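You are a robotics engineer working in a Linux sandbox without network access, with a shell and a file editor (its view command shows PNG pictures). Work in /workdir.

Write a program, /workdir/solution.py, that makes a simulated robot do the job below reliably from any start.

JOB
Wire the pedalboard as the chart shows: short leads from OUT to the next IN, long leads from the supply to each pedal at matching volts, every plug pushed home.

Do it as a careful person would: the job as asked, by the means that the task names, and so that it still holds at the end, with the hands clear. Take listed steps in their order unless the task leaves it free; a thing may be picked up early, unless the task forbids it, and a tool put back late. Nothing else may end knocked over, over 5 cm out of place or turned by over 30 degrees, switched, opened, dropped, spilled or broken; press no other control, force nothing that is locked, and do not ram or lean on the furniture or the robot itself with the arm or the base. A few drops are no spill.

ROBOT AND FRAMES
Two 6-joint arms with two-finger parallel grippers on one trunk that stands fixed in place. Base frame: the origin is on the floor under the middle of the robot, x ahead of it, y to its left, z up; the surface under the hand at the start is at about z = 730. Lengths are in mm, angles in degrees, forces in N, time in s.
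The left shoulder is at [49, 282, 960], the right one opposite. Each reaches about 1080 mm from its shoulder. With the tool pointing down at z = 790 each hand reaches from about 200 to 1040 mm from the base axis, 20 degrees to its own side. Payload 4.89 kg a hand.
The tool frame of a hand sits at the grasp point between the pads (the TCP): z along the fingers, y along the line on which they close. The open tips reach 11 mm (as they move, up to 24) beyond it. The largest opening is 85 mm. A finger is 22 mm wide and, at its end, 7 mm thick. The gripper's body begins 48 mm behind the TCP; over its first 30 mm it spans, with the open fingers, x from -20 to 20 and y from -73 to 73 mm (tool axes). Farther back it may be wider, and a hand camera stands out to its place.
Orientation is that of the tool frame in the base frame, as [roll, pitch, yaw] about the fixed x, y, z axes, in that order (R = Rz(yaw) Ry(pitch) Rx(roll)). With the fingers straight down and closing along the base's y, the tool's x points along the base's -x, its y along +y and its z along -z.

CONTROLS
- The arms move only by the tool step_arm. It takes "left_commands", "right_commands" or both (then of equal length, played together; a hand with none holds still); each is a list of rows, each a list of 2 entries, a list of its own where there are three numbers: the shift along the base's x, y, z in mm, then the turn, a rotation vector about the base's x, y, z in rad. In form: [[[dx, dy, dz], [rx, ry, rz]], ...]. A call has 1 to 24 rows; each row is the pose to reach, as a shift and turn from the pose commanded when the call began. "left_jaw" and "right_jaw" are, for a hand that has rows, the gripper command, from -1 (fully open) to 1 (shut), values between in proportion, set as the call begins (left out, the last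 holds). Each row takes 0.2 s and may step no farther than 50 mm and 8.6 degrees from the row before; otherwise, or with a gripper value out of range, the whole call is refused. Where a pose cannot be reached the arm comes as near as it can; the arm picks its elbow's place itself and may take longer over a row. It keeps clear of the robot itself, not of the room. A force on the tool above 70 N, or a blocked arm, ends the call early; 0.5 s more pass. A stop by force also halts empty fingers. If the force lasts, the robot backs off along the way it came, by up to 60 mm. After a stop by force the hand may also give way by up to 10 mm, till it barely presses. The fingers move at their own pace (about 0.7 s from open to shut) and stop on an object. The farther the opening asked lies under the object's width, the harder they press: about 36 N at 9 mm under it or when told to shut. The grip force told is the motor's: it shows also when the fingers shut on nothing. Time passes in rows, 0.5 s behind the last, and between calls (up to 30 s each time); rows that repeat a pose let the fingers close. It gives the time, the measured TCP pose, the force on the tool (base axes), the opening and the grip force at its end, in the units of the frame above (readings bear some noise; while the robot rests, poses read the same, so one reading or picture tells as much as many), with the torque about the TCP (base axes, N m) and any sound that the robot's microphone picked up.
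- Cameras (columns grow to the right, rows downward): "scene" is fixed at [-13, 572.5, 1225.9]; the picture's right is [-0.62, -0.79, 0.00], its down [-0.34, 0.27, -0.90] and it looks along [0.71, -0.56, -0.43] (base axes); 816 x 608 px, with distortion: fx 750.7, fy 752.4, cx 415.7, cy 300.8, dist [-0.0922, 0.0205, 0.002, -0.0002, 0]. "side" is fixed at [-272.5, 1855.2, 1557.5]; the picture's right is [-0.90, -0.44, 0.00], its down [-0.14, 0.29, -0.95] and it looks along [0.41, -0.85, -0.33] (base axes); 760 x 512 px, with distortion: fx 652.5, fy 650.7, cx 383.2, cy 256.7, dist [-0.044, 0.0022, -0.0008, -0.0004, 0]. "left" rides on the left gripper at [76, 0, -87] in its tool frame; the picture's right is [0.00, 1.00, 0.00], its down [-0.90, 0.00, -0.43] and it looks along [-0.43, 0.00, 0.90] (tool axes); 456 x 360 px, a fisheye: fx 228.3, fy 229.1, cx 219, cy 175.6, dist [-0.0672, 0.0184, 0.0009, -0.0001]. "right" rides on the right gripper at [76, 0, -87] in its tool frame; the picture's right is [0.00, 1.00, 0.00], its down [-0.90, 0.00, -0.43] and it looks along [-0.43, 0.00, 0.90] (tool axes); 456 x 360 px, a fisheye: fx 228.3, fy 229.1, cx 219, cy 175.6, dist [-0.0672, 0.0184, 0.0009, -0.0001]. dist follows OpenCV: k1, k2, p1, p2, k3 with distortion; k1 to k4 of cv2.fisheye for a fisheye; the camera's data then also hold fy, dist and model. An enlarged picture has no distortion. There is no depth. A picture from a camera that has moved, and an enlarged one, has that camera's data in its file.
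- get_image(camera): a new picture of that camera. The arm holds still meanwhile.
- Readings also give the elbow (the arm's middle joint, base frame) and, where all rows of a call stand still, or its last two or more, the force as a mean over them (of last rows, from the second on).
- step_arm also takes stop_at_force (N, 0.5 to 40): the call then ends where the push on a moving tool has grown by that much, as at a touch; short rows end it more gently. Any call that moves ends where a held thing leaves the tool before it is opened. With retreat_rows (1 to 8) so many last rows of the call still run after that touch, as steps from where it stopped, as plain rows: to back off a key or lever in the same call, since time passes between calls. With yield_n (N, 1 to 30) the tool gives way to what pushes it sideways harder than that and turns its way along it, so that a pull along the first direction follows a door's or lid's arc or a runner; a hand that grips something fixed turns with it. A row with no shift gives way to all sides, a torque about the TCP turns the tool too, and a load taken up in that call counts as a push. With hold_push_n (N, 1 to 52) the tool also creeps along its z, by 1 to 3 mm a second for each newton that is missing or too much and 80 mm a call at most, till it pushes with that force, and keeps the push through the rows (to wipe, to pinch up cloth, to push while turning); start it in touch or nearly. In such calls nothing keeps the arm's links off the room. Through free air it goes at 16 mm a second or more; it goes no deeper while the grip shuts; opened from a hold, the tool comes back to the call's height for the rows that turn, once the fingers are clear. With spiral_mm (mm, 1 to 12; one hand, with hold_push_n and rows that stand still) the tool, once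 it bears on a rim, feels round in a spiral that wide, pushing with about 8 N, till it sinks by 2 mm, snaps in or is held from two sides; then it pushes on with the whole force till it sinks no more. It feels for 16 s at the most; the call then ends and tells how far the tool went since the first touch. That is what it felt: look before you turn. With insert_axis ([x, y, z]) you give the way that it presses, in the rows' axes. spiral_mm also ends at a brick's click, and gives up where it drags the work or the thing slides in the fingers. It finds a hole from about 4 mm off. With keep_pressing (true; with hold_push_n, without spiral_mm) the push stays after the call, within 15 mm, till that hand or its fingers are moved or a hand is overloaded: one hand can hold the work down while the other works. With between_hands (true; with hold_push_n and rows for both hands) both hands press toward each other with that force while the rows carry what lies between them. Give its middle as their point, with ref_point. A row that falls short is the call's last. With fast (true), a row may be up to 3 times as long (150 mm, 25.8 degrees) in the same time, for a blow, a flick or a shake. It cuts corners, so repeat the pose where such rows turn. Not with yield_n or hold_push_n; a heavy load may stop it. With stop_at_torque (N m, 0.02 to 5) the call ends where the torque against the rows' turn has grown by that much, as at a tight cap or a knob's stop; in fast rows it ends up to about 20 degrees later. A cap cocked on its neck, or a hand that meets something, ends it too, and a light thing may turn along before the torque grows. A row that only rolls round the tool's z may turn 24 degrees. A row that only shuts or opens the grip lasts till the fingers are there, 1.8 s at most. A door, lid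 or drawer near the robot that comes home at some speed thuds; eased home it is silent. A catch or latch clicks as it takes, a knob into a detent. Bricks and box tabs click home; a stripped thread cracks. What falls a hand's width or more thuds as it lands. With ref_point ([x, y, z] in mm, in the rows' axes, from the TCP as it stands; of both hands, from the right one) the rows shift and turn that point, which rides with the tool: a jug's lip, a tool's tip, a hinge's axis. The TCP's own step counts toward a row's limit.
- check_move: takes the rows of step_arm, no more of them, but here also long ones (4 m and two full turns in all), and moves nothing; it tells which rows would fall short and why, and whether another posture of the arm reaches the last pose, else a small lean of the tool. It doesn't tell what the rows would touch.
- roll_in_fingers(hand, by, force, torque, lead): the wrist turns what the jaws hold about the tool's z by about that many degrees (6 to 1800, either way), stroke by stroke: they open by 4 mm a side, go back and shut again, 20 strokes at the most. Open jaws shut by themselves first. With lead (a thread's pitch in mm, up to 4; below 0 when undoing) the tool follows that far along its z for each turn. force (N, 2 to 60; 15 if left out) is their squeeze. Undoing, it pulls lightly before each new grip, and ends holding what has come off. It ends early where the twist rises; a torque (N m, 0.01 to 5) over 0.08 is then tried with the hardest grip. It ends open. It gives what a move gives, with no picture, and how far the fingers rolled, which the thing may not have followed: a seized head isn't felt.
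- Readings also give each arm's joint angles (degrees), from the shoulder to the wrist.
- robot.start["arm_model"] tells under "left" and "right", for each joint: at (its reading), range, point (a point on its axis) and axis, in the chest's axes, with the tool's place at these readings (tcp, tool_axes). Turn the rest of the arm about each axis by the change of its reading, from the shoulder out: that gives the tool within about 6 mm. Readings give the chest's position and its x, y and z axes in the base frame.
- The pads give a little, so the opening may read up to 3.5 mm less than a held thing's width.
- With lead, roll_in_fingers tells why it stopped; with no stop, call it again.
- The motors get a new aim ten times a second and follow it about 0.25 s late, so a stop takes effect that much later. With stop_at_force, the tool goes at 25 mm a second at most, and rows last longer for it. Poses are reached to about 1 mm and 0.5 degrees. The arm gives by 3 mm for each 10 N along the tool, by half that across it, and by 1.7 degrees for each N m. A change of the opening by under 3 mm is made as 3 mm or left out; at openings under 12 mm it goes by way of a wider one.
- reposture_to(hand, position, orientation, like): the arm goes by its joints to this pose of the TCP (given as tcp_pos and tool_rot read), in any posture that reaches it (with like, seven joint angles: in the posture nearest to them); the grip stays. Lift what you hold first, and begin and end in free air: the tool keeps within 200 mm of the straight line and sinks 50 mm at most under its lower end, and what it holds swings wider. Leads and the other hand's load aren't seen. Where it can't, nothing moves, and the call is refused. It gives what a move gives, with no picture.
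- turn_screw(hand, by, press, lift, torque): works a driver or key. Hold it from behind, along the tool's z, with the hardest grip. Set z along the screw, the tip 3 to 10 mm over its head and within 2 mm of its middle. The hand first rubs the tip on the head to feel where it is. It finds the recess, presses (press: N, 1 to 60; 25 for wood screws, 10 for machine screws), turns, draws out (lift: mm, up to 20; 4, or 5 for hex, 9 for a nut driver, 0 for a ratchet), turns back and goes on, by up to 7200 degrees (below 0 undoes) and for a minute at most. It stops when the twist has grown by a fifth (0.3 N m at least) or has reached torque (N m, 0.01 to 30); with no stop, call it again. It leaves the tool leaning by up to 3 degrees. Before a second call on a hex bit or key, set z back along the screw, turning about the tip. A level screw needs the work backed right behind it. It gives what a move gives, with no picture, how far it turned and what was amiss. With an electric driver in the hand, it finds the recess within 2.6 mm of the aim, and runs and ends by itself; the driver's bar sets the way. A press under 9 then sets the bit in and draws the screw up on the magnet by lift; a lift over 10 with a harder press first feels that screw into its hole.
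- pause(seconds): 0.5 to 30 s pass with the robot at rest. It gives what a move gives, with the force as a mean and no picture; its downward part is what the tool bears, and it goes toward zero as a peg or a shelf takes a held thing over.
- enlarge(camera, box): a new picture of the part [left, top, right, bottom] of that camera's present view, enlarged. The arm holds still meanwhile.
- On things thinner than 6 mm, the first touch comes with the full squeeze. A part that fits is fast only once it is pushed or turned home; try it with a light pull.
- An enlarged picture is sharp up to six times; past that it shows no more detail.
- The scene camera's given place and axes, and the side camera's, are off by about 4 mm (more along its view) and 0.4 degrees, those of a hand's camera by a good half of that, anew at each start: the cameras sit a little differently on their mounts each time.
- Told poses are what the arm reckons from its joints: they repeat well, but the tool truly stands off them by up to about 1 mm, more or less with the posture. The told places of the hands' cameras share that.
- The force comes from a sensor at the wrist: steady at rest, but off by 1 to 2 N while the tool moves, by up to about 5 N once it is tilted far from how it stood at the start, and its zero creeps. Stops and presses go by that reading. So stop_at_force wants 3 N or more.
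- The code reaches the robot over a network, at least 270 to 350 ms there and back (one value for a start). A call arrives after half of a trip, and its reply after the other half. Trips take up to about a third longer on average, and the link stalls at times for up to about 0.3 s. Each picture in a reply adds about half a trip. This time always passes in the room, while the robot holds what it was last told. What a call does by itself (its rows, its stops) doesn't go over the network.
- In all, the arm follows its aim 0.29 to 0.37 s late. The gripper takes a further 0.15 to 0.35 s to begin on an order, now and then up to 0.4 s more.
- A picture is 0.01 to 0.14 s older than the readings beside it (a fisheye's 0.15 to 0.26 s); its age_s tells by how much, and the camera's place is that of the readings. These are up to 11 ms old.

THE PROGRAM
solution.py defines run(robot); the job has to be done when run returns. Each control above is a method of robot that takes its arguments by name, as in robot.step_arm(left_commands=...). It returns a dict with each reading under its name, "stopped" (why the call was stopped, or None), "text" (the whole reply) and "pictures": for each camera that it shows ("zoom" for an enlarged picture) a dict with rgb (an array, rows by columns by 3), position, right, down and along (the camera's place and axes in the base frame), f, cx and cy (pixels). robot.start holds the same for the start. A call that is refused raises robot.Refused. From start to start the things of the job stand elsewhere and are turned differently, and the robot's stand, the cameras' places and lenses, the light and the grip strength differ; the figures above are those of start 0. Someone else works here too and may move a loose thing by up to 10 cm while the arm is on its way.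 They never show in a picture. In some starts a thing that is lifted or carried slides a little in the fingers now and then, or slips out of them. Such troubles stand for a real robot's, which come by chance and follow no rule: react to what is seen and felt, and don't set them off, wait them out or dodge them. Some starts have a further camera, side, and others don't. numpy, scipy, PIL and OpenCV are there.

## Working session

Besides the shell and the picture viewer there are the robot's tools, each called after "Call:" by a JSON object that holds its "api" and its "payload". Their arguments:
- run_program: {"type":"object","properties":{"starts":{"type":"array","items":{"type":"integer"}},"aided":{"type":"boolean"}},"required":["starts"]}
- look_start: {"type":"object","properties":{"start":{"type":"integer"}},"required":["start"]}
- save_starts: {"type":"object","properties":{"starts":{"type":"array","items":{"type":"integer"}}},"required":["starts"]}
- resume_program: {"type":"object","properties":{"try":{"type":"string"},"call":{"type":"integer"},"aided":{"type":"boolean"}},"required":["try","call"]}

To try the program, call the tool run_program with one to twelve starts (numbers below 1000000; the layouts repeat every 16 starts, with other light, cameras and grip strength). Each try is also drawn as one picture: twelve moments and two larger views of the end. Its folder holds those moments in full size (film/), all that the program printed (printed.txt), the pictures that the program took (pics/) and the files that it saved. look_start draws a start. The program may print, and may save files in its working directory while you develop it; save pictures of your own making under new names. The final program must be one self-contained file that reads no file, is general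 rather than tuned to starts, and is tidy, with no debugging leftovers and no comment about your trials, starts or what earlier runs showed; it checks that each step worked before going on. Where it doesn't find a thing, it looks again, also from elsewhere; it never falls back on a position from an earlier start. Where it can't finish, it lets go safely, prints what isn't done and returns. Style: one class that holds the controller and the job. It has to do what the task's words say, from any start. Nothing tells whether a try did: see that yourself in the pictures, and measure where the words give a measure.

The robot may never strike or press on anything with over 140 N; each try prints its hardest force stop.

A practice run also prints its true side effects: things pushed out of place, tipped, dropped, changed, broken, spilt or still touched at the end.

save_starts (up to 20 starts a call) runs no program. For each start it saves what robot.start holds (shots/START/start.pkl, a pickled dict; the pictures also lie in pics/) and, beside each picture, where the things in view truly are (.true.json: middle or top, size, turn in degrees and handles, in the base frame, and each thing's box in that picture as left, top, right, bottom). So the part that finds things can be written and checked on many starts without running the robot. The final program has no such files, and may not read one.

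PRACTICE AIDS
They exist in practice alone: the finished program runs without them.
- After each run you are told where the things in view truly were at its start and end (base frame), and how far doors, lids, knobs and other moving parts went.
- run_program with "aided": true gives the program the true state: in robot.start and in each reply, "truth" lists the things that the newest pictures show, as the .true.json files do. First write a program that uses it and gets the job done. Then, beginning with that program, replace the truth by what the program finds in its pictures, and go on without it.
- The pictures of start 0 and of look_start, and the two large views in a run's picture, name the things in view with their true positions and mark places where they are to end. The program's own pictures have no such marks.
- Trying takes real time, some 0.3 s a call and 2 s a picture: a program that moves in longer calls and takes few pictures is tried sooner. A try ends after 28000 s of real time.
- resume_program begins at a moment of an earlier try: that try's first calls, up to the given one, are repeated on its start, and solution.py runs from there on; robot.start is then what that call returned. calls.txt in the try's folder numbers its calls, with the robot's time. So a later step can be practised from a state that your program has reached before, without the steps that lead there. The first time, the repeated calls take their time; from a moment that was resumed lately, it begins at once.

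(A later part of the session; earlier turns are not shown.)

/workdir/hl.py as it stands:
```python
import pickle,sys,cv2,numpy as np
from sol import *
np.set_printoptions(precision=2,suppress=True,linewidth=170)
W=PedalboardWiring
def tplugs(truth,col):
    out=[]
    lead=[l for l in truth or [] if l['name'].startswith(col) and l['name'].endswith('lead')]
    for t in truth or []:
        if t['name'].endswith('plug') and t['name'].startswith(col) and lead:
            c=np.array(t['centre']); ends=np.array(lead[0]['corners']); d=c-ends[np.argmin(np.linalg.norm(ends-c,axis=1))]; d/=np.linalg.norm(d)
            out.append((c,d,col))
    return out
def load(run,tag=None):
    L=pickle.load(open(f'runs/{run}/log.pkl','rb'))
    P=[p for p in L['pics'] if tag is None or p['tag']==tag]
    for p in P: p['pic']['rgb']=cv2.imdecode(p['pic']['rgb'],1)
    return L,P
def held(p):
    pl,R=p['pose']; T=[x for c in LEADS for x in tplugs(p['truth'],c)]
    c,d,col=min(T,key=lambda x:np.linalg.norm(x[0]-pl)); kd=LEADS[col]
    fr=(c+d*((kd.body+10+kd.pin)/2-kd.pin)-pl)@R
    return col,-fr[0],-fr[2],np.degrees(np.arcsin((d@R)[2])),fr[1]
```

Call:
{"api": "run_program", "payload": {"starts": [2000,2001,2002,2003,2004,2005,2006,2007,2008,2009,2010,2011], "aided": false}}

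```text
start 2000: the program ran to its end; ended at 874 s after 429 calls; force stops 0; side effects: none; picture: runs/023_start2000/film.png
truly, at the start (base frame, mm): red patch lead middle [682.0, 245.0, 736.0]; red patch plug middle [716.0, 358.0, 737.0], turned 162.0 degrees; red patch plug middle [638.0, 135.0, 737.0], turned -20.0 degrees; purple patch lead middle [713.0, -199.0, 733.0]; purple patch plug middle [705.0, -81.0, 737.0], turned 99.0 degrees; purple patch plug middle [725.0, -316.0, 737.0], turned 104.0 degrees; black power lead middle [677.0, 59.0, 732.0]; black power plug middle [666.0, 305.0, 736.0], turned -85.0 degrees; black power plug middle [689.0, -186.0, 736.0], turned -78.0 degrees; white power lead middle [618.0, 39.0, 732.0]; white power plug middle [633.0, 285.0, 736.0], turned 85.0 degrees; white power plug middle [603.0, -206.0, 736.0], turned 78.0 degrees; yellow power lead middle [537.0, 121.0, 732.0]; yellow power plug middle [596.0, 360.0, 736.0], turned 76.0 degrees; yellow power plug middle [479.0, -117.0, 736.0], turned 94.0 degrees
truly, at the end (base frame, mm): red patch lead middle [648.0, 151.0, 763.0]; red patch plug middle [720.0, 181.0, 771.0], turned 90.0 degrees; red patch plug middle [720.0, 123.0, 771.0], turned 90.0 degrees; purple patch lead middle [648.0, 33.0, 762.0]; purple patch plug middle [720.0, 61.0, 771.0], turned -112.0 degrees; purple patch plug middle [720.0, 3.0, 771.0], turned 5.0 degrees; black power lead middle [593.0, -15.0, 747.0]; black power plug middle [712.0, 92.0, 771.0], turned -174.0 degrees; black power plug middle [712.0, -126.0, 771.0], turned 30.0 degrees; white power lead middle [632.0, 26.0, 755.0]; white power plug middle [712.0, 212.0, 771.0], turned -140.0 degrees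; white power plug middle [712.0, -162.0, 771.0], turned 10.0 degrees; yellow power lead middle [588.0, -112.0, 747.0]; yellow power plug middle [712.0, -28.0, 771.0], turned 172.0 degrees; yellow power plug middle [712.0, -198.0, 771.0], turned -20.0 degrees

start 2001: the program ran to its end; ended at 1189 s after 575 calls; force stops 0; side effects: none; picture: runs/023_start2001/film.png
truly, at the start (base frame, mm): red patch lead middle [666.0, 234.0, 733.0]; red patch plug middle [680.0, 351.0, 737.0], turned 89.0 degrees; red patch plug middle [653.0, 117.0, 737.0], turned 88.0 degrees; purple patch lead middle [666.0, -191.0, 733.0]; purple patch plug middle [645.0, -75.0, 737.0], turned 105.0 degrees; purple patch plug middle [686.0, -307.0, 737.0], turned 106.0 degrees; black power lead middle [578.0, -57.0, 732.0]; black power plug middle [551.0, 187.0, 736.0], turned 97.0 degrees; black power plug middle [606.0, -301.0, 736.0], turned 86.0 degrees; white power lead middle [555.0, 53.0, 732.0]; white power plug middle [557.0, 299.0, 736.0], turned 31.0 degrees; white power plug middle [552.0, -193.0, 736.0], turned 86.0 degrees; yellow power lead middle [531.0, -123.0, 732.0]; yellow power plug middle [501.0, 120.0, 736.0], turned 99.0 degrees; yellow power plug middle [560.0, -367.0, 736.0], turned 109.0 degrees
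truly, at the end (base frame, mm): red patch lead middle [602.0, 158.0, 752.0]; red patch plug middle [670.0, 181.0, 771.0], turned 172.0 degrees; red patch plug middle [670.0, 123.0, 771.0], turned 4.0 degrees; purple patch lead middle [598.0, 34.0, 761.0]; purple patch plug middle [670.0, 61.0, 771.0], turned -165.0 degrees; purple patch plug middle [670.0, 3.0, 771.0], turned 2.0 degrees; black power lead middle [544.0, -17.0, 750.0]; black power plug middle [662.0, 92.0, 771.0], turned 178.0 degrees; black power plug middle [662.0, -126.0, 771.0], turned 4.0 degrees; white power lead middle [540.0, -102.0, 747.0]; white power plug middle [662.0, -28.0, 771.0], turned 119.0 degrees; white power plug middle [662.0, -198.0, 771.0], turned -76.0 degrees; yellow power lead middle [585.0, 23.0, 746.0]; yellow power plug middle [662.0, 212.0, 771.0], turned -177.0 degrees; yellow power plug middle [662.0, -162.0, 771.0], turned 40.0 degrees

start 2002: the program ran to its end; ended at 1038 s after 493 calls; force stops 0; side effects: none; picture: runs/023_start2002/film.png
truly, at the start (base frame, mm): red patch lead middle [672.0, 205.0, 735.0]; red patch plug middle [710.0, 317.0, 737.0], turned 59.0 degrees; red patch plug middle [629.0, 95.0, 737.0], turned 67.0 degrees; purple patch lead middle [672.0, -173.0, 733.0]; purple patch plug middle [667.0, -55.0, 737.0], turned 97.0 degrees; purple patch plug middle [675.0, -291.0, 737.0], turned 98.0 degrees; black power lead middle [634.0, -69.0, 733.0]; black power plug middle [689.0, 169.0, 736.0], turned 80.0 degrees; black power plug middle [576.0, -306.0, 736.0], turned 17.0 degrees; white power lead middle [657.0, 145.0, 734.0]; white power plug middle [606.0, 385.0, 736.0], turned 99.0 degrees; white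 power plug middle [708.0, -95.0, 736.0], turned 109.0 degrees; yellow power lead middle [612.0, -23.0, 733.0]; yellow power plug middle [606.0, 223.0, 736.0], turned -84.0 degrees; yellow power plug middle [614.0, -268.0, 736.0], turned 94.0 degrees; wiring chart middle [951.0, 20.0, 863.0], turned -90.0 degrees
truly, at the end (base frame, mm): red patch lead middle [651.0, 159.0, 763.0]; red patch plug middle [720.0, 181.0, 771.0], turned -87.0 degrees; red patch plug middle [720.0, 123.0, 771.0], turned 16.0 degrees; purple patch lead middle [648.0, 35.0, 761.0]; purple patch plug middle [720.0, 61.0, 771.0], turned -179.0 degrees; purple patch plug middle [720.0, 3.0, 771.0], turned 35.0 degrees; black power lead middle [606.0, -74.0, 746.0]; black power plug middle [712.0, -28.0, 771.0], turned -171.0 degrees; black power plug middle [712.0, -198.0, 771.0], turned 24.0 degrees; white power lead middle [616.0, 16.0, 753.0]; white power plug middle [712.0, 92.0, 771.0], turned 55.0 degrees; white power plug middle [712.0, -126.0, 771.0], turned 134.0 degrees; yellow power lead middle [630.0, 20.0, 758.0]; yellow power plug middle [712.0, 212.0, 771.0], turned 99.0 degrees; yellow power plug middle [712.0, -162.0, 771.0], turned -7.0 degrees
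truly, parts that move: mailer right inner wall turns from 90 (shut) to 0 (open) degrees: -0 at the start, -0 to -0 on the way, -0 at the end

start 2003: the program ran to its end; ended at 851 s after 406 calls; force stops 0; side effects: none; picture: runs/023_start2003/film.png
truly, at the start (base frame, mm): red patch lead middle [739.0, 145.0, 733.0]; red patch plug middle [758.0, 262.0, 737.0], turned 86.0 degrees; red patch plug middle [720.0, 29.0, 737.0], turned 85.0 degrees; purple patch lead middle [749.0, -265.0, 735.0]; purple patch plug middle [700.0, -158.0, 737.0], turned 115.0 degrees; purple patch plug middle [789.0, -376.0, 737.0], turned -77.0 degrees; black power lead middle [708.0, -77.0, 733.0]; black power plug middle [649.0, 162.0, 736.0], turned 105.0 degrees; black power plug middle [753.0, -318.0, 736.0], turned -75.0 degrees; white power lead middle [692.0, -8.0, 732.0]; white power plug middle [684.0, 234.0, 736.0], turned 70.0 degrees; white power plug middle [694.0, -253.0, 736.0], turned 86.0 degrees; yellow power lead middle [591.0, -45.0, 732.0]; yellow power plug middle [569.0, 199.0, 736.0], turned 94.0 degrees; yellow power plug middle [613.0, -290.0, 736.0], turned 113.0 degrees
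truly, at the end (base frame, mm): red patch lead middle [698.0, 53.0, 761.0]; red patch plug middle [770.0, 81.0, 771.0], turned 120.0 degrees; red patch plug middle [770.0, 23.0, 771.0], turned 6.0 degrees; purple patch lead middle [698.0, -66.0, 761.0]; purple patch plug middle [770.0, -39.0, 771.0], turned 172.0 degrees; purple patch plug middle [770.0, -97.0, 771.0], turned 2.0 degrees; black power lead middle [662.0, -82.0, 748.0]; black power plug middle [762.0, -8.0, 771.0], turned -63.0 degrees; black power plug middle [762.0, -226.0, 771.0], turned -15.0 degrees; white power lead middle [680.0, -77.0, 754.0]; white power plug middle [762.0, 112.0, 771.0], turned -66.0 degrees; white power plug middle [762.0, -262.0, 771.0], turned 29.0 degrees; yellow power lead middle [639.0, -213.0, 748.0]; yellow power plug middle [762.0, -128.0, 771.0], turned 147.0 degrees; yellow power plug middle [762.0, -298.0, 771.0], turned 16.0 degrees

start 2004: the program ran to its end; ended at 890 s after 423 calls; force stops 0; side effects: none; picture: runs/023_start2004/film.png
truly, at the start (base frame, mm): red patch lead middle [700.0, 217.0, 733.0]; red patch plug middle [680.0, 333.0, 737.0], turned 107.0 degrees; red patch plug middle [718.0, 100.0, 737.0], turned 103.0 degrees; purple patch lead middle [719.0, -105.0, 733.0]; purple patch plug middle [723.0, 13.0, 737.0], turned 93.0 degrees; purple patch plug middle [713.0, -223.0, 737.0], turned 94.0 degrees; black power lead middle [736.0, 48.0, 732.0]; black power plug middle [722.0, 293.0, 736.0], turned 90.0 degrees; black power plug middle [750.0, -198.0, 736.0], turned 78.0 degrees; white power lead middle [663.0, -1.0, 732.0]; white power plug middle [646.0, 244.0, 736.0], turned 90.0 degrees;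 white power plug middle [679.0, -246.0, 736.0], turned 88.0 degrees; yellow power lead middle [639.0, -79.0, 732.0]; yellow power plug middle [597.0, 163.0, 736.0], turned 99.0 degrees; yellow power plug middle [682.0, -322.0, 736.0], turned 118.0 degrees
truly, at the end (base frame, mm): red patch lead middle [698.0, 153.0, 761.0]; red patch plug middle [770.0, 181.0, 771.0], turned 91.0 degrees; red patch plug middle [770.0, 123.0, 771.0], turned -44.0 degrees; purple patch lead middle [698.0, 34.0, 762.0]; purple patch plug middle [770.0, 61.0, 771.0], turned 135.0 degrees; purple patch plug middle [770.0, 3.0, 771.0], turned -14.0 degrees; black power lead middle [681.0, 25.0, 757.0]; black power plug middle [762.0, 212.0, 771.0], turned 12.0 degrees; black power plug middle [762.0, -162.0, 771.0], turned -35.0 degrees; white power lead middle [652.0, -18.0, 745.0]; white power plug middle [762.0, 92.0, 771.0], turned 142.0 degrees; white power plug middle [761.0, -126.0, 770.0], turned -9.0 degrees; yellow power lead middle [638.0, -117.0, 747.0]; yellow power plug middle [762.0, -28.0, 770.0], turned -175.0 degrees; yellow power plug middle [762.0, -198.0, 771.0], turned 39.0 degrees

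start 2005: the program ran to its end; ended at 942 s after 443 calls; force stops 0; side effects: none; picture: runs/023_start2005/film.png
truly, at the start (base frame, mm): red patch lead middle [757.0, 217.0, 734.0]; red patch plug middle [741.0, 334.0, 737.0], turned 22.0 degrees; red patch plug middle [775.0, 100.0, 738.0], turned 179.0 degrees; purple patch lead middle [788.0, -151.0, 733.0]; purple patch plug middle [770.0, -35.0, 737.0], turned 104.0 degrees; purple patch plug middle [806.0, -268.0, 737.0], turned 105.0 degrees; black power lead middle [702.0, -83.0, 732.0]; black power plug middle [731.0, 161.0, 736.0], turned -59.0 degrees; black power plug middle [671.0, -327.0, 736.0], turned -81.0 degrees; white power lead middle [656.0, 76.0, 732.0]; white power plug middle [630.0, 320.0, 736.0], turned 97.0 degrees; white power plug middle [682.0, -169.0, 736.0], turned 93.0 degrees; yellow power lead middle [737.0, -11.0, 732.0]; yellow power plug middle [788.0, 230.0, 736.0], turned -99.0 degrees; yellow power plug middle [694.0, -253.0, 736.0], turned -112.0 degrees
truly, at the end (base frame, mm): red patch lead middle [748.0, 154.0, 761.0]; red patch plug middle [820.0, 181.0, 771.0], turned -137.0 degrees; red patch plug middle [820.0, 123.0, 771.0], turned -1.0 degrees; purple patch lead middle [748.0, 34.0, 762.0]; purple patch plug middle [820.0, 61.0, 771.0], turned 176.0 degrees; purple patch plug middle [820.0, 3.0, 771.0], turned -23.0 degrees; black power lead middle [700.0, -88.0, 748.0]; black power plug middle [812.0, -28.0, 771.0], turned -141.0 degrees; black power plug middle [812.0, -198.0, 771.0], turned -22.0 degrees; white power lead middle [729.0, 24.0, 759.0]; white power plug middle [812.0, 212.0, 771.0], turned -78.0 degrees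; white power plug middle [812.0, -162.0, 771.0], turned -20.0 degrees; yellow power lead middle [698.0, 1.0, 747.0]; yellow power plug middle [812.0, 92.0, 771.0], turned 163.0 degrees; yellow power plug middle [812.0, -126.0, 771.0], turned 15.0 degrees

start 2006: the program ran to its end; ended at 867 s after 422 calls; force stops 0; side effects: none; picture: runs/023_start2006/film.png
truly, at the start (base frame, mm): red patch lead middle [634.0, 235.0, 733.0]; red patch plug middle [637.0, 353.0, 737.0], turned 97.0 degrees; red patch plug middle [645.0, 117.0, 737.0], turned 103.0 degrees; purple patch lead middle [624.0, -145.0, 733.0]; purple patch plug middle [616.0, -28.0, 737.0], turned 101.0 degrees; purple patch plug middle [627.0, -263.0, 737.0], turned 100.0 degrees; black power lead middle [612.0, 116.0, 732.0]; black power plug middle [569.0, 358.0, 736.0], turned 93.0 degrees; black power plug middle [654.0, -126.0, 736.0], turned 86.0 degrees; white power lead middle [523.0, -87.0, 732.0]; white power plug middle [543.0, 158.0, 736.0], turned 82.0 degrees; white power plug middle [503.0, -332.0, 736.0], turned 80.0 degrees; yellow power lead middle [484.0, 77.0, 732.0]; yellow power plug middle [525.0, 319.0, 736.0], turned 80.0 degrees; yellow power plug middle [442.0, -165.0, 736.0], turned 98.0 degrees
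truly, at the end (base frame, mm): red patch lead middle [598.0, 153.0, 761.0]; red patch plug middle [670.0, 181.0, 771.0], turned 106.0 degrees; red patch plug middle [670.0, 123.0, 771.0], turned -33.0 degrees; purple patch lead middle [598.0, 34.0, 761.0]; purple patch plug middle [670.0, 61.0, 771.0], turned 147.0 degrees; purple patch plug middle [670.0, 3.0, 771.0], turned 28.0 degrees; black power lead middle [551.0, 7.0, 745.0]; black power plug middle [662.0, 92.0, 771.0], turned 163.0 degrees; black power plug middle [662.0, -126.0, 771.0], turned -11.0 degrees; white power lead middle [583.0, 17.0, 756.0]; white power plug middle [662.0, 212.0, 771.0], turned 94.0 degrees; white power plug middle [662.0, -162.0, 771.0], turned -15.0 degrees; yellow power lead middle [560.0, -63.0, 751.0]; yellow power plug middle [662.0, -28.0, 771.0], turned -169.0 degrees; yellow power plug middle [662.0, -198.0, 771.0], turned -12.0 degrees

start 2007: the program ran to its end; ended at 972 s after 484 calls; force stops 0; side effects: none; picture: runs/023_start2007/film.png
truly, at the start (base frame, mm): red patch lead middle [690.0, 228.0, 734.0]; red patch plug middle [726.0, 340.0, 737.0], turned 67.0 degrees; red patch plug middle [650.0, 116.0, 737.0], turned 70.0 degrees; purple patch lead middle [696.0, -181.0, 735.0]; purple patch plug middle [654.0, -70.0, 737.0], turned 111.0 degrees; purple patch plug middle [733.0, -293.0, 737.0], turned 124.0 degrees; black power lead middle [696.0, -44.0, 732.0]; black power plug middle [715.0, 200.0, 736.0], turned 78.0 degrees; black power plug middle [675.0, -288.0, 736.0], turned 89.0 degrees; white power lead middle [676.0, 152.0, 733.0]; white power plug middle [651.0, 394.0, 736.0], turned 74.0 degrees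; white power plug middle [713.0, -90.0, 736.0], turned 103.0 degrees; yellow power lead middle [512.0, -61.0, 732.0]; yellow power plug middle [554.0, 181.0, 736.0], turned 80.0 degrees; yellow power plug middle [470.0, -303.0, 736.0], turned 98.0 degrees
truly, at the end (base frame, mm): red patch lead middle [648.0, 153.0, 760.0]; red patch plug middle [720.0, 181.0, 771.0], turned 125.0 degrees; red patch plug middle [720.0, 123.0, 771.0], turned -10.0 degrees; purple patch lead middle [649.0, 34.0, 760.0]; purple patch plug middle [720.0, 61.0, 771.0], turned -176.0 degrees; purple patch plug middle [720.0, 3.0, 771.0], turned 41.0 degrees; black power lead middle [632.0, 24.0, 754.0]; black power plug middle [711.0, 212.0, 770.0], turned 179.0 degrees; black power plug middle [712.0, -162.0, 771.0], turned 52.0 degrees; white power lead middle [594.0, -13.0, 746.0]; white power plug middle [712.0, 92.0, 771.0], turned 102.0 degrees; white power plug middle [712.0, -126.0, 771.0], turned 15.0 degrees; yellow power lead middle [589.0, -111.0, 748.0]; yellow power plug middle [712.0, -28.0, 771.0], turned -125.0 degrees; yellow power plug middle [712.0, -198.0, 771.0], turned 51.0 degrees

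start 2008: the program ran to its end; ended at 832 s after 390 calls; force stops 0; side effects: none; picture: runs/023_start2008/film.png
truly, at the start (base frame, mm): red patch lead middle [684.0, 198.0, 733.0]; red patch plug middle [706.0, 314.0, 737.0], turned 85.0 degrees; red patch plug middle [663.0, 82.0, 737.0], turned 84.0 degrees; purple patch lead middle [659.0, -120.0, 733.0]; purple patch plug middle [641.0, -4.0, 737.0], turned 103.0 degrees; purple patch plug middle [675.0, -237.0, 737.0], turned 105.0 degrees; black power lead middle [626.0, 16.0, 732.0]; black power plug middle [628.0, 262.0, 736.0], turned 88.0 degrees; black power plug middle [623.0, -229.0, 736.0], turned 82.0 degrees; white power lead middle [598.0, 150.0, 732.0]; white power plug middle [596.0, 396.0, 736.0], turned 89.0 degrees; white power plug middle [600.0, -96.0, 736.0], turned 83.0 degrees; yellow power lead middle [579.0, -58.0, 732.0]; yellow power plug middle [536.0, 184.0, 736.0], turned 101.0 degrees; yellow power plug middle [623.0, -300.0, 736.0], turned 116.0 degrees; wiring chart middle [951.0, 20.0, 863.0], turned -90.0 degrees
truly, at the end (base frame, mm): red patch lead middle [648.0, 153.0, 761.0]; red patch plug middle [720.0, 181.0, 771.0], turned 139.0 degrees; red patch plug middle [720.0, 123.0, 771.0], turned -19.0 degrees; purple patch lead middle [648.0, 34.0, 762.0]; purple patch plug middle [720.0, 61.0, 771.0], turned 167.0 degrees; purple patch plug middle [720.0, 3.0, 771.0], turned -31.0 degrees; black power lead middle [598.0, 0.0, 745.0]; black power plug middle [712.0, 92.0, 771.0], turned 148.0 degrees; black power plug middle [712.0, -126.0, 771.0], turned 5.0 degrees; white power lead middle [631.0, 24.0, 757.0]; white power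 plug middle [712.0, 212.0, 771.0], turned -172.0 degrees; white power plug middle [712.0, -162.0, 770.0], turned 14.0 degrees; yellow power lead middle [588.0, -116.0, 748.0]; yellow power plug middle [712.0, -28.0, 771.0], turned -162.0 degrees; yellow power plug middle [712.0, -198.0, 771.0], turned 6.0 degrees
truly, parts that move: mailer right inner wall turns from 90 (shut) to 0 (open) degrees: -0 at the start, -0 to -0 on the way, -0 at the end

start 2009: the program ran to its end; ended at 788 s after 379 calls; force stops 0; side effects: none; picture: runs/023_start2009/film.png
truly, at the start (base frame, mm): red patch lead middle [737.0, 156.0, 733.0]; red patch plug middle [735.0, 274.0, 737.0], turned 97.0 degrees; red patch plug middle [740.0, 38.0, 737.0], turned 96.0 degrees; purple patch lead middle [706.0, -233.0, 733.0]; purple patch plug middle [695.0, -115.0, 737.0], turned 100.0 degrees; purple patch plug middle [716.0, -350.0, 737.0], turned 102.0 degrees; black power lead middle [637.0, 24.0, 733.0]; black power plug middle [591.0, 264.0, 736.0], turned 134.0 degrees; black power plug middle [682.0, -218.0, 736.0], turned 93.0 degrees; white power lead middle [654.0, 93.0, 732.0]; white power plug middle [683.0, 334.0, 736.0], turned 94.0 degrees; white power plug middle [612.0, -142.0, 736.0], turned 53.0 degrees; yellow power lead middle [554.0, -28.0, 732.0]; yellow power plug middle [558.0, 218.0, 736.0], turned 89.0 degrees; yellow power plug middle [551.0, -273.0, 736.0], turned 107.0 degrees
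truly, at the end (base frame, mm): red patch lead middle [698.0, 104.0, 761.0]; red patch plug middle [770.0, 131.0, 771.0], turned 131.0 degrees; red patch plug middle [770.0, 73.0, 771.0], turned -19.0 degrees; purple patch lead middle [699.0, -14.0, 761.0]; purple patch plug middle [770.0, 11.0, 771.0], turned -112.0 degrees; purple patch plug middle [770.0, -47.0, 771.0], turned 31.0 degrees; black power lead middle [681.0, -25.0, 755.0]; black power plug middle [762.0, 162.0, 771.0], turned -175.0 degrees; black power plug middle [762.0, -212.0, 771.0], turned 12.0 degrees; white power lead middle [647.0, -57.0, 746.0]; white power plug middle [762.0, 42.0, 771.0], turned -59.0 degrees; white power plug middle [762.0, -176.0, 771.0], turned -75.0 degrees; yellow power lead middle [638.0, -166.0, 748.0]; yellow power plug middle [762.0, -78.0, 771.0], turned -165.0 degrees; yellow power plug middle [762.0, -248.0, 771.0], turned -81.0 degrees

start 2010: the program ran to its end; ended at 901 s after 436 calls; force stops 0; side effects: none; picture: runs/023_start2010/film.png
truly, at the start (base frame, mm): red patch lead middle [685.0, 84.0, 733.0]; red patch plug middle [670.0, 201.0, 737.0], turned 102.0 degrees; red patch plug middle [704.0, -32.0, 737.0], turned 102.0 degrees; purple patch lead middle [671.0, -119.0, 733.0]; purple patch plug middle [655.0, -2.0, 737.0], turned 103.0 degrees; purple patch plug middle [687.0, -236.0, 737.0], turned 104.0 degrees; black power lead middle [621.0, -108.0, 732.0]; black power plug middle [625.0, 137.0, 736.0], turned 86.0 degrees; black power plug middle [616.0, -354.0, 736.0], turned 83.0 degrees; white power lead middle [667.0, 106.0, 732.0]; white power plug middle [636.0, 349.0, 736.0], turned 101.0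 degrees; white power plug middle [706.0, -134.0, 736.0], turned 87.0 degrees; yellow power lead middle [574.0, 10.0, 732.0]; yellow power plug middle [558.0, 256.0, 736.0], turned 93.0 degrees; yellow power plug middle [590.0, -235.0, 736.0], turned 112.0 degrees
truly, at the end (base frame, mm): red patch lead middle [648.0, 153.0, 761.0]; red patch plug middle [720.0, 181.0, 771.0], turned -136.0 degrees; red patch plug middle [720.0, 123.0, 771.0], turned -6.0 degrees; purple patch lead middle [648.0, 33.0, 762.0]; purple patch plug middle [720.0, 61.0, 771.0], turned -122.0 degrees; purple patch plug middle [720.0, 3.0, 771.0], turned 31.0 degrees; black power lead middle [600.0, -85.0, 748.0]; black power plug middle [712.0, -28.0, 771.0], turned 117.0 degrees; black power plug middle [712.0, -198.0, 771.0], turned -22.0 degrees; white power lead middle [598.0, 2.0, 747.0]; white power plug middle [712.0, 92.0, 771.0], turned -128.0 degrees; white power plug middle [712.0, -126.0, 771.0], turned -58.0 degrees; yellow power lead middle [630.0, 23.0, 760.0]; yellow power plug middle [712.0, 212.0, 771.0], turned -168.0 degrees; yellow power plug middle [712.0, -162.0, 771.0], turned -7.0 degrees

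start 2011: the program ran to its end; ended at 862 s after 423 calls; force stops 0; side effects: none; picture: runs/023_start2011/film.png
truly, at the start (base frame, mm): red patch lead middle [750.0, 210.0, 733.0]; red patch plug middle [782.0, 324.0, 737.0], turned 80.0 degrees; red patch plug middle [719.0, 96.0, 737.0], turned 79.0 degrees; purple patch lead middle [733.0, -145.0, 733.0]; purple patch plug middle [724.0, -27.0, 737.0], turned 99.0 degrees; purple patch plug middle [741.0, -263.0, 737.0], turned 100.0 degrees; black power lead middle [682.0, 106.0, 732.0]; black power plug middle [697.0, 352.0, 736.0], turned 83.0 degrees; black power plug middle [667.0, -139.0, 736.0], turned 81.0 degrees; white power lead middle [643.0, -33.0, 732.0]; white power plug middle [650.0, 213.0, 736.0], turned 85.0 degrees; white power plug middle [635.0, -278.0, 736.0], turned 83.0 degrees; yellow power lead middle [606.0, 106.0, 732.0]; yellow power plug middle [602.0, 352.0, 736.0], turned 90.0 degrees; yellow power plug middle [611.0, -140.0, 736.0], turned 109.0 degrees
truly, at the end (base frame, mm): red patch lead middle [698.0, 153.0, 761.0]; red patch plug middle [770.0, 181.0, 771.0], turned 132.0 degrees; red patch plug middle [770.0, 123.0, 771.0], turned 16.0 degrees; purple patch lead middle [698.0, 34.0, 762.0]; purple patch plug middle [770.0, 61.0, 771.0], turned 129.0 degrees; purple patch plug middle [770.0, 3.0, 771.0], turned 15.0 degrees; black power lead middle [649.0, 4.0, 746.0]; black power plug middle [762.0, 92.0, 771.0], turned 174.0 degrees; black power plug middle [762.0, -126.0, 771.0], turned -16.0 degrees; white power lead middle [650.0, -87.0, 747.0]; white power plug middle [762.0, -28.0, 771.0], turned 165.0 degrees; white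 power plug middle [762.0, -198.0, 771.0], turned -4.0 degrees; yellow power lead middle [680.0, 24.0, 759.0]; yellow power plug middle [762.0, 212.0, 771.0], turned -118.0 degrees; yellow power plug middle [762.0, -162.0, 771.0], turned 0.0 degrees
```

```bash
cd /workdir; for d in runs/023_*; do echo "$d printed: [$(cat $d/printed.txt 2>/dev/null)]"; done; ls runs/023_start2001 runs/023_start2001/film; head -30 runs/023_start2001/calls.txt; cat endv.py
```

```text
runs/023_start2000 printed: []
runs/023_start2001 printed: []
runs/023_start2002 printed: []
runs/023_start2003 printed: []
runs/023_start2004 printed: []
runs/023_start2005 printed: []
runs/023_start2006 printed: []
runs/023_start2007 printed: []
runs/023_start2008 printed: []
runs/023_start2009 printed: []
runs/023_start2010 printed: []
runs/023_start2011 printed: []
runs/023_start2001:
calls.txt
film
film.png
pics
printed.txt
solution.py

runs/023_start2001/film:
00_0s.png
01_39s.png
02_90s.png
03_127s.png
04_184s.png
05_262s.png
06_409s.png
07_572s.png
08_708s.png
09_830s.png
10_1028s.png
11_1189s.png
1 1.9 s step_arm
2 2.1 s get_image
3 2.7 s get_image
4 5.8 s step_arm
5 6.0 s enlarge
6 6.5 s enlarge
7 7.0 s enlarge
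8 7.4 s enlarge
9 10.2 s step_arm
10 10.5 s enlarge
11 11.0 s enlarge
12 13.7 s step_arm
13 14.0 s enlarge
14 14.6 s enlarge
15 15.1 s enlarge
16 15.6 s enlarge
17 18.6 s step_arm
18 21.1 s step_arm
19 22.7 s step_arm
20 25.3 s step_arm
21 27.0 s step_arm
22 29.8 s step_arm
23 32.7 s step_arm
24 34.3 s step_arm
25 36.8 s step_arm
26 38.6 s step_arm
27 41.5 s step_arm
28 41.8 s check_move
29 44.8 s step_arm
30 45.1 s enlarge
# mosaic of the last inspection pictures: endv.py run ...
from hl import *
import glob
w=W.__new__(W); out=[]
for a in sys.argv[1:]:
    L=pickle.load(open(glob.glob(f'runs/{a}*')[0]+'/log.pkl','rb')); face,mid=L['board']
    S=[p for p in L['pics'] if p['tag']=='inspect'][-10:]
    pts=w.grid([face+15,mid+190,L['table']+38],[-0.7,0,0],[0,-0.7,0],(190,760)); im=np.zeros((190,760,3),np.float32); q=np.full((190,760),1e9)
    for p in S:
        pic=dict(p['pic'],rgb=cv2.imdecode(p['pic']['rgb'],1)); c,seen=w.sample(pic,pts); d=np.linalg.norm(pts-pic['position'],axis=-1)
        b=seen&(d<q); im[b]=c[b]; q[b]=d[b]
    im=im.astype(np.uint8)[...,::-1].copy(); cv2.putText(im,a[-4:],(5,180),0,0.6,(0,255,0),2); out.append(im)
if len(out)%2: out.append(out[0]*0)
cv2.imwrite('v/a.png',np.vstack([np.hstack(out[i:i+2]) for i in range(0,len(out),2)]))
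```

View /workdir/runs/023_start2001/film.png

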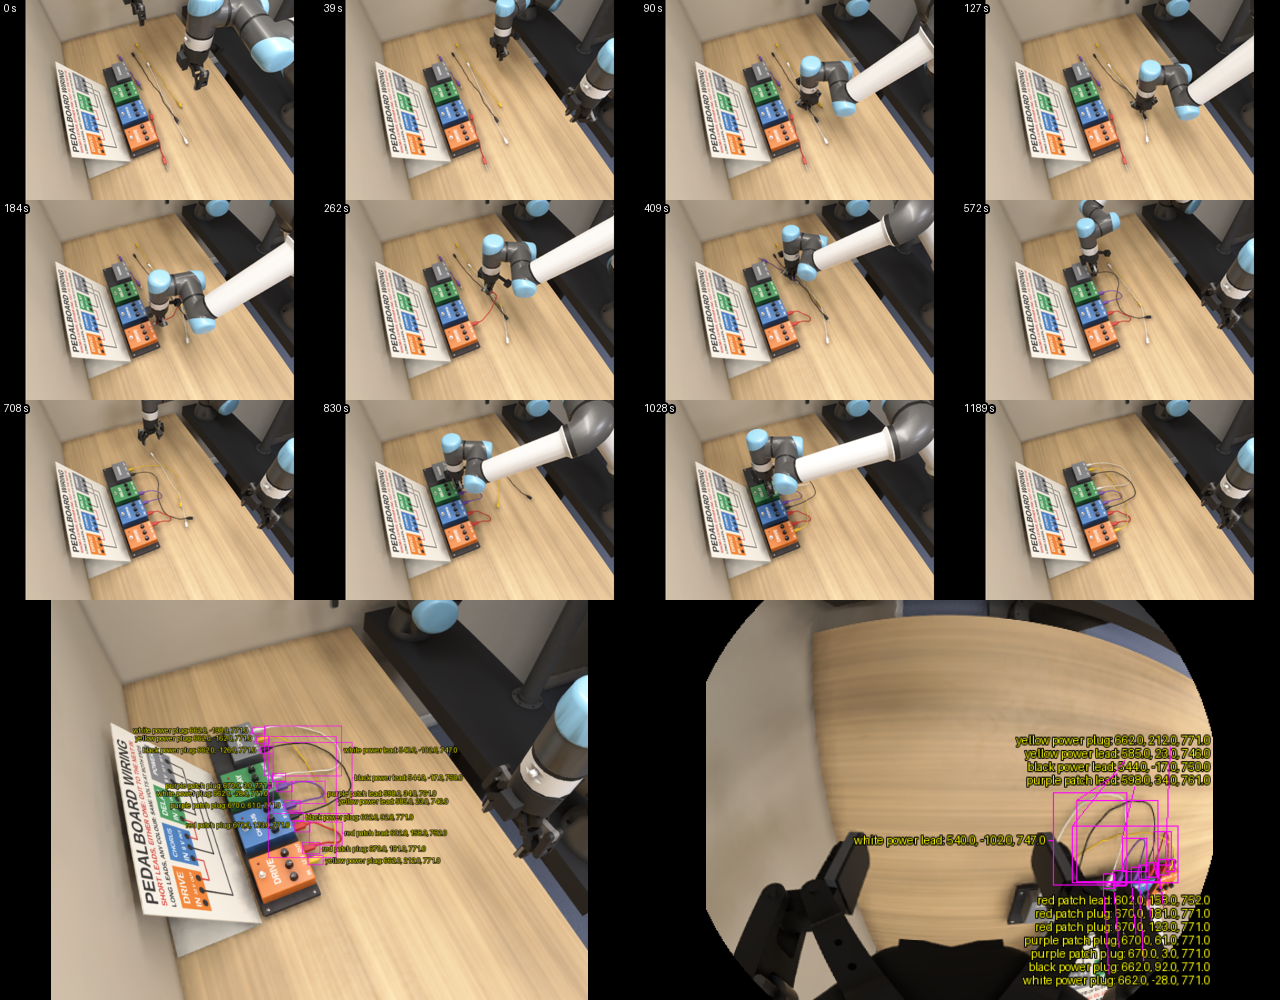

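```bash
cd /workdir && ls runs/023_start2007/pics | tail -30; ls runs/023_start2007/pics | wc -l; grep -v "step_arm$\|enlarge$\|get_image$\|check_move$" runs/023_*/calls.txt | head; python3 - <<'E'
import glob,cv2,numpy as np
ims=[]
for d in sorted(glob.glob('runs/023_*')):
    im=cv2.imread(sorted(glob.glob(d+'/film/*.png'))[-1]); 
    print(d,im.shape)
    h,w=im.shape[:2]; im=cv2.resize(im,(480,360)); cv2.putText(im,d[-4:],(5,25),0,0.8,(0,255,0),2); ims.append(im)
cv2.imwrite('v/ends023.png',np.vstack([np.hstack(ims[i:i+4]) for i in range(0,12,4)]))
E
```

```text
489_zoom.json
489_zoom.png
493_zoom.json
493_zoom.png
505_zoom.json
505_zoom.png
507_zoom.json
507_zoom.png
509_zoom.json
509_zoom.png
519_zoom.json
519_zoom.png
521_zoom.json
521_zoom.png
523_zoom.json
523_zoom.png
525_zoom.json
525_zoom.png
529_zoom.json
529_zoom.png
531_zoom.json
531_zoom.png
533_zoom.json
533_zoom.png
535_zoom.json
535_zoom.png
537_zoom.json
537_zoom.png
539_zoom.json
539_zoom.png
300
runs/023_start2000 (400, 640, 3)
runs/023_start2001 (400, 640, 3)
runs/023_start2002 (400, 640, 3)
runs/023_start2003 (400, 640, 3)
runs/023_start2004 (400, 640, 3)
runs/023_start2005 (400, 640, 3)
runs/023_start2006 (400, 640, 3)
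runs/023_start2007 (400, 640, 3)
runs/023_start2008 (400, 640, 3)
runs/023_start2009 (400, 640, 3)
runs/023_start2010 (400, 640, 3)
runs/023_start2011 (400, 640, 3)
```

View /workdir/v/ends023.png

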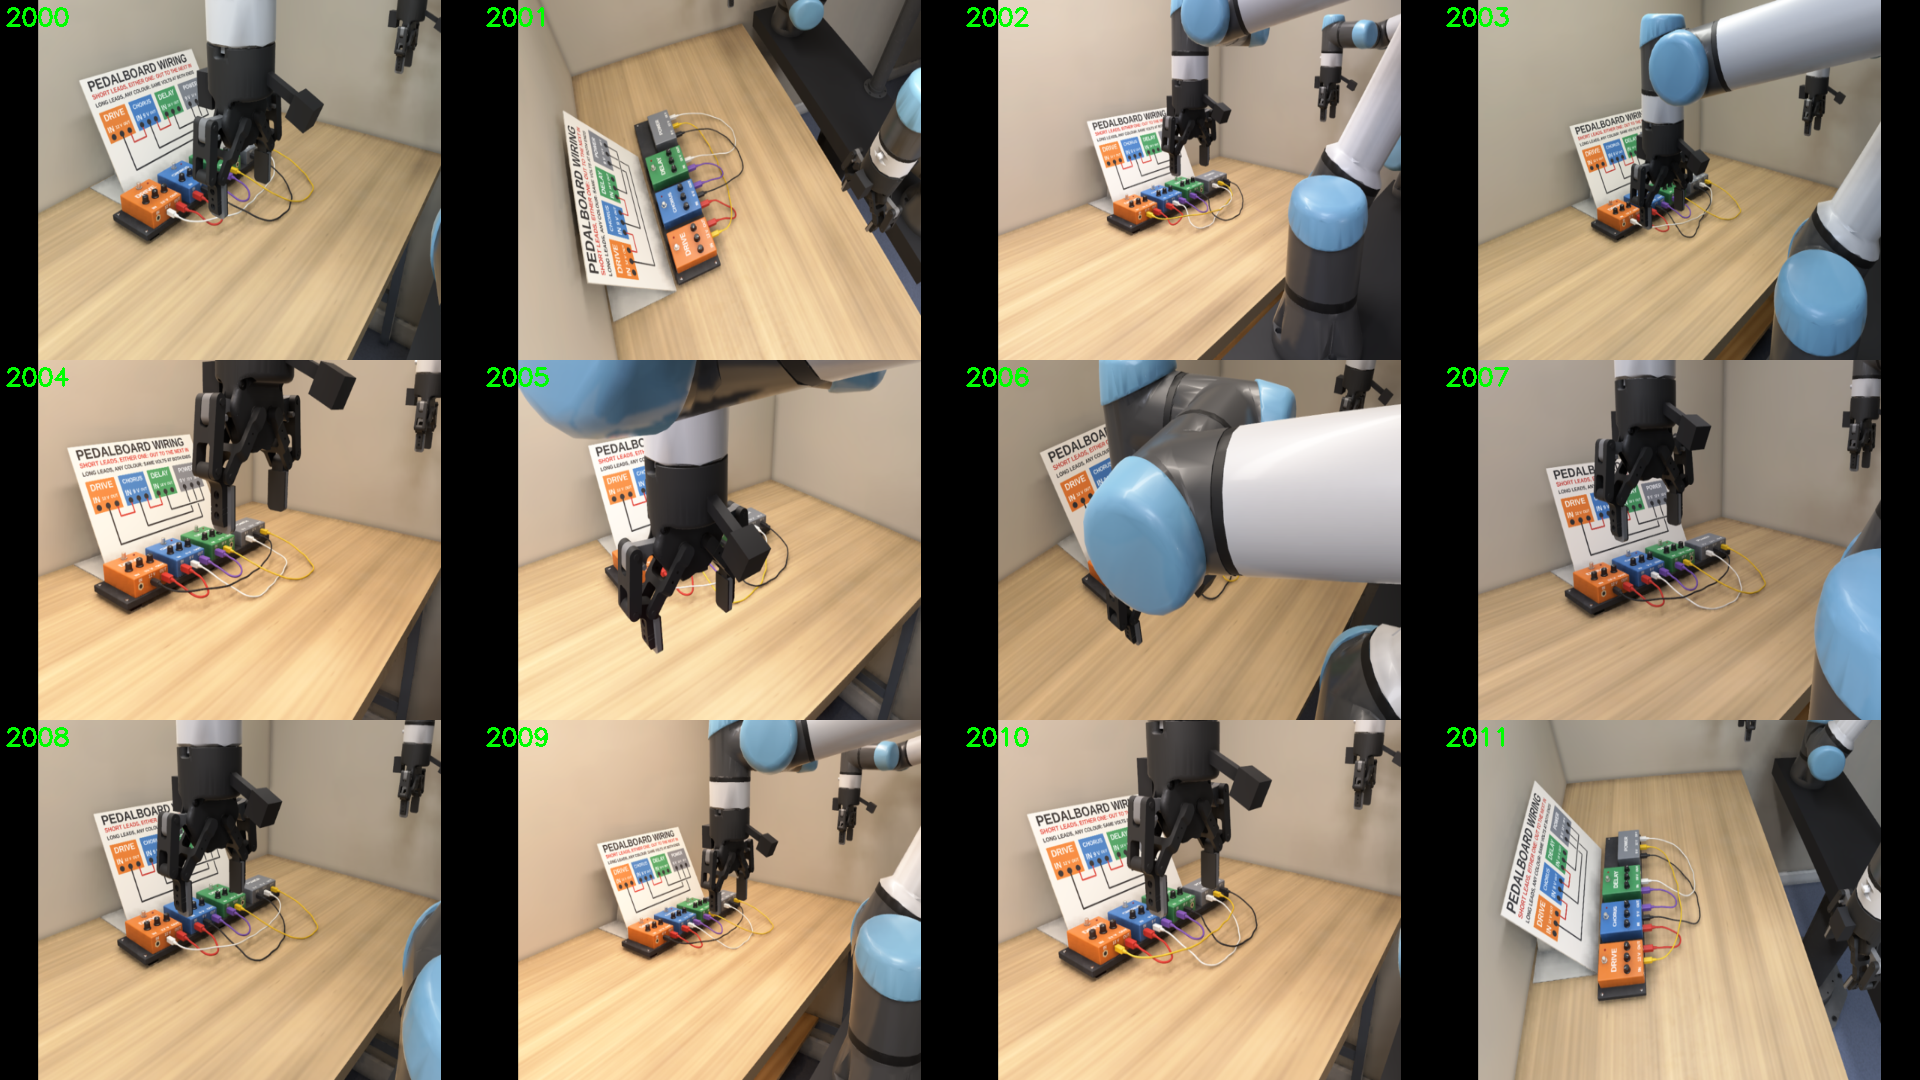

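```bash
cd /workdir && python3 - <<'E'
import glob,cv2,numpy as np
rows=[]
for s in (2004,2007,2005,2006):
    fs=sorted(glob.glob(f'runs/023_start{s}/pics/*_zoom.png'))[-10:]
    ims=[cv2.resize(cv2.imread(f),(380,380)) for f in fs]
    for im,f in zip(ims,fs): cv2.putText(im,f'{s} '+f.split('/')[-1][:3],(5,25),0,0.7,(0,255,0),2)
    rows.append(np.vstack([np.hstack(ims[:5]),np.hstack(ims[5:])]))
cv2.imwrite('v/insp_a.png',np.vstack(rows[:2])); cv2.imwrite('v/insp_b.png',np.vstack(rows[2:]))
E
```

```text
(no output)
```

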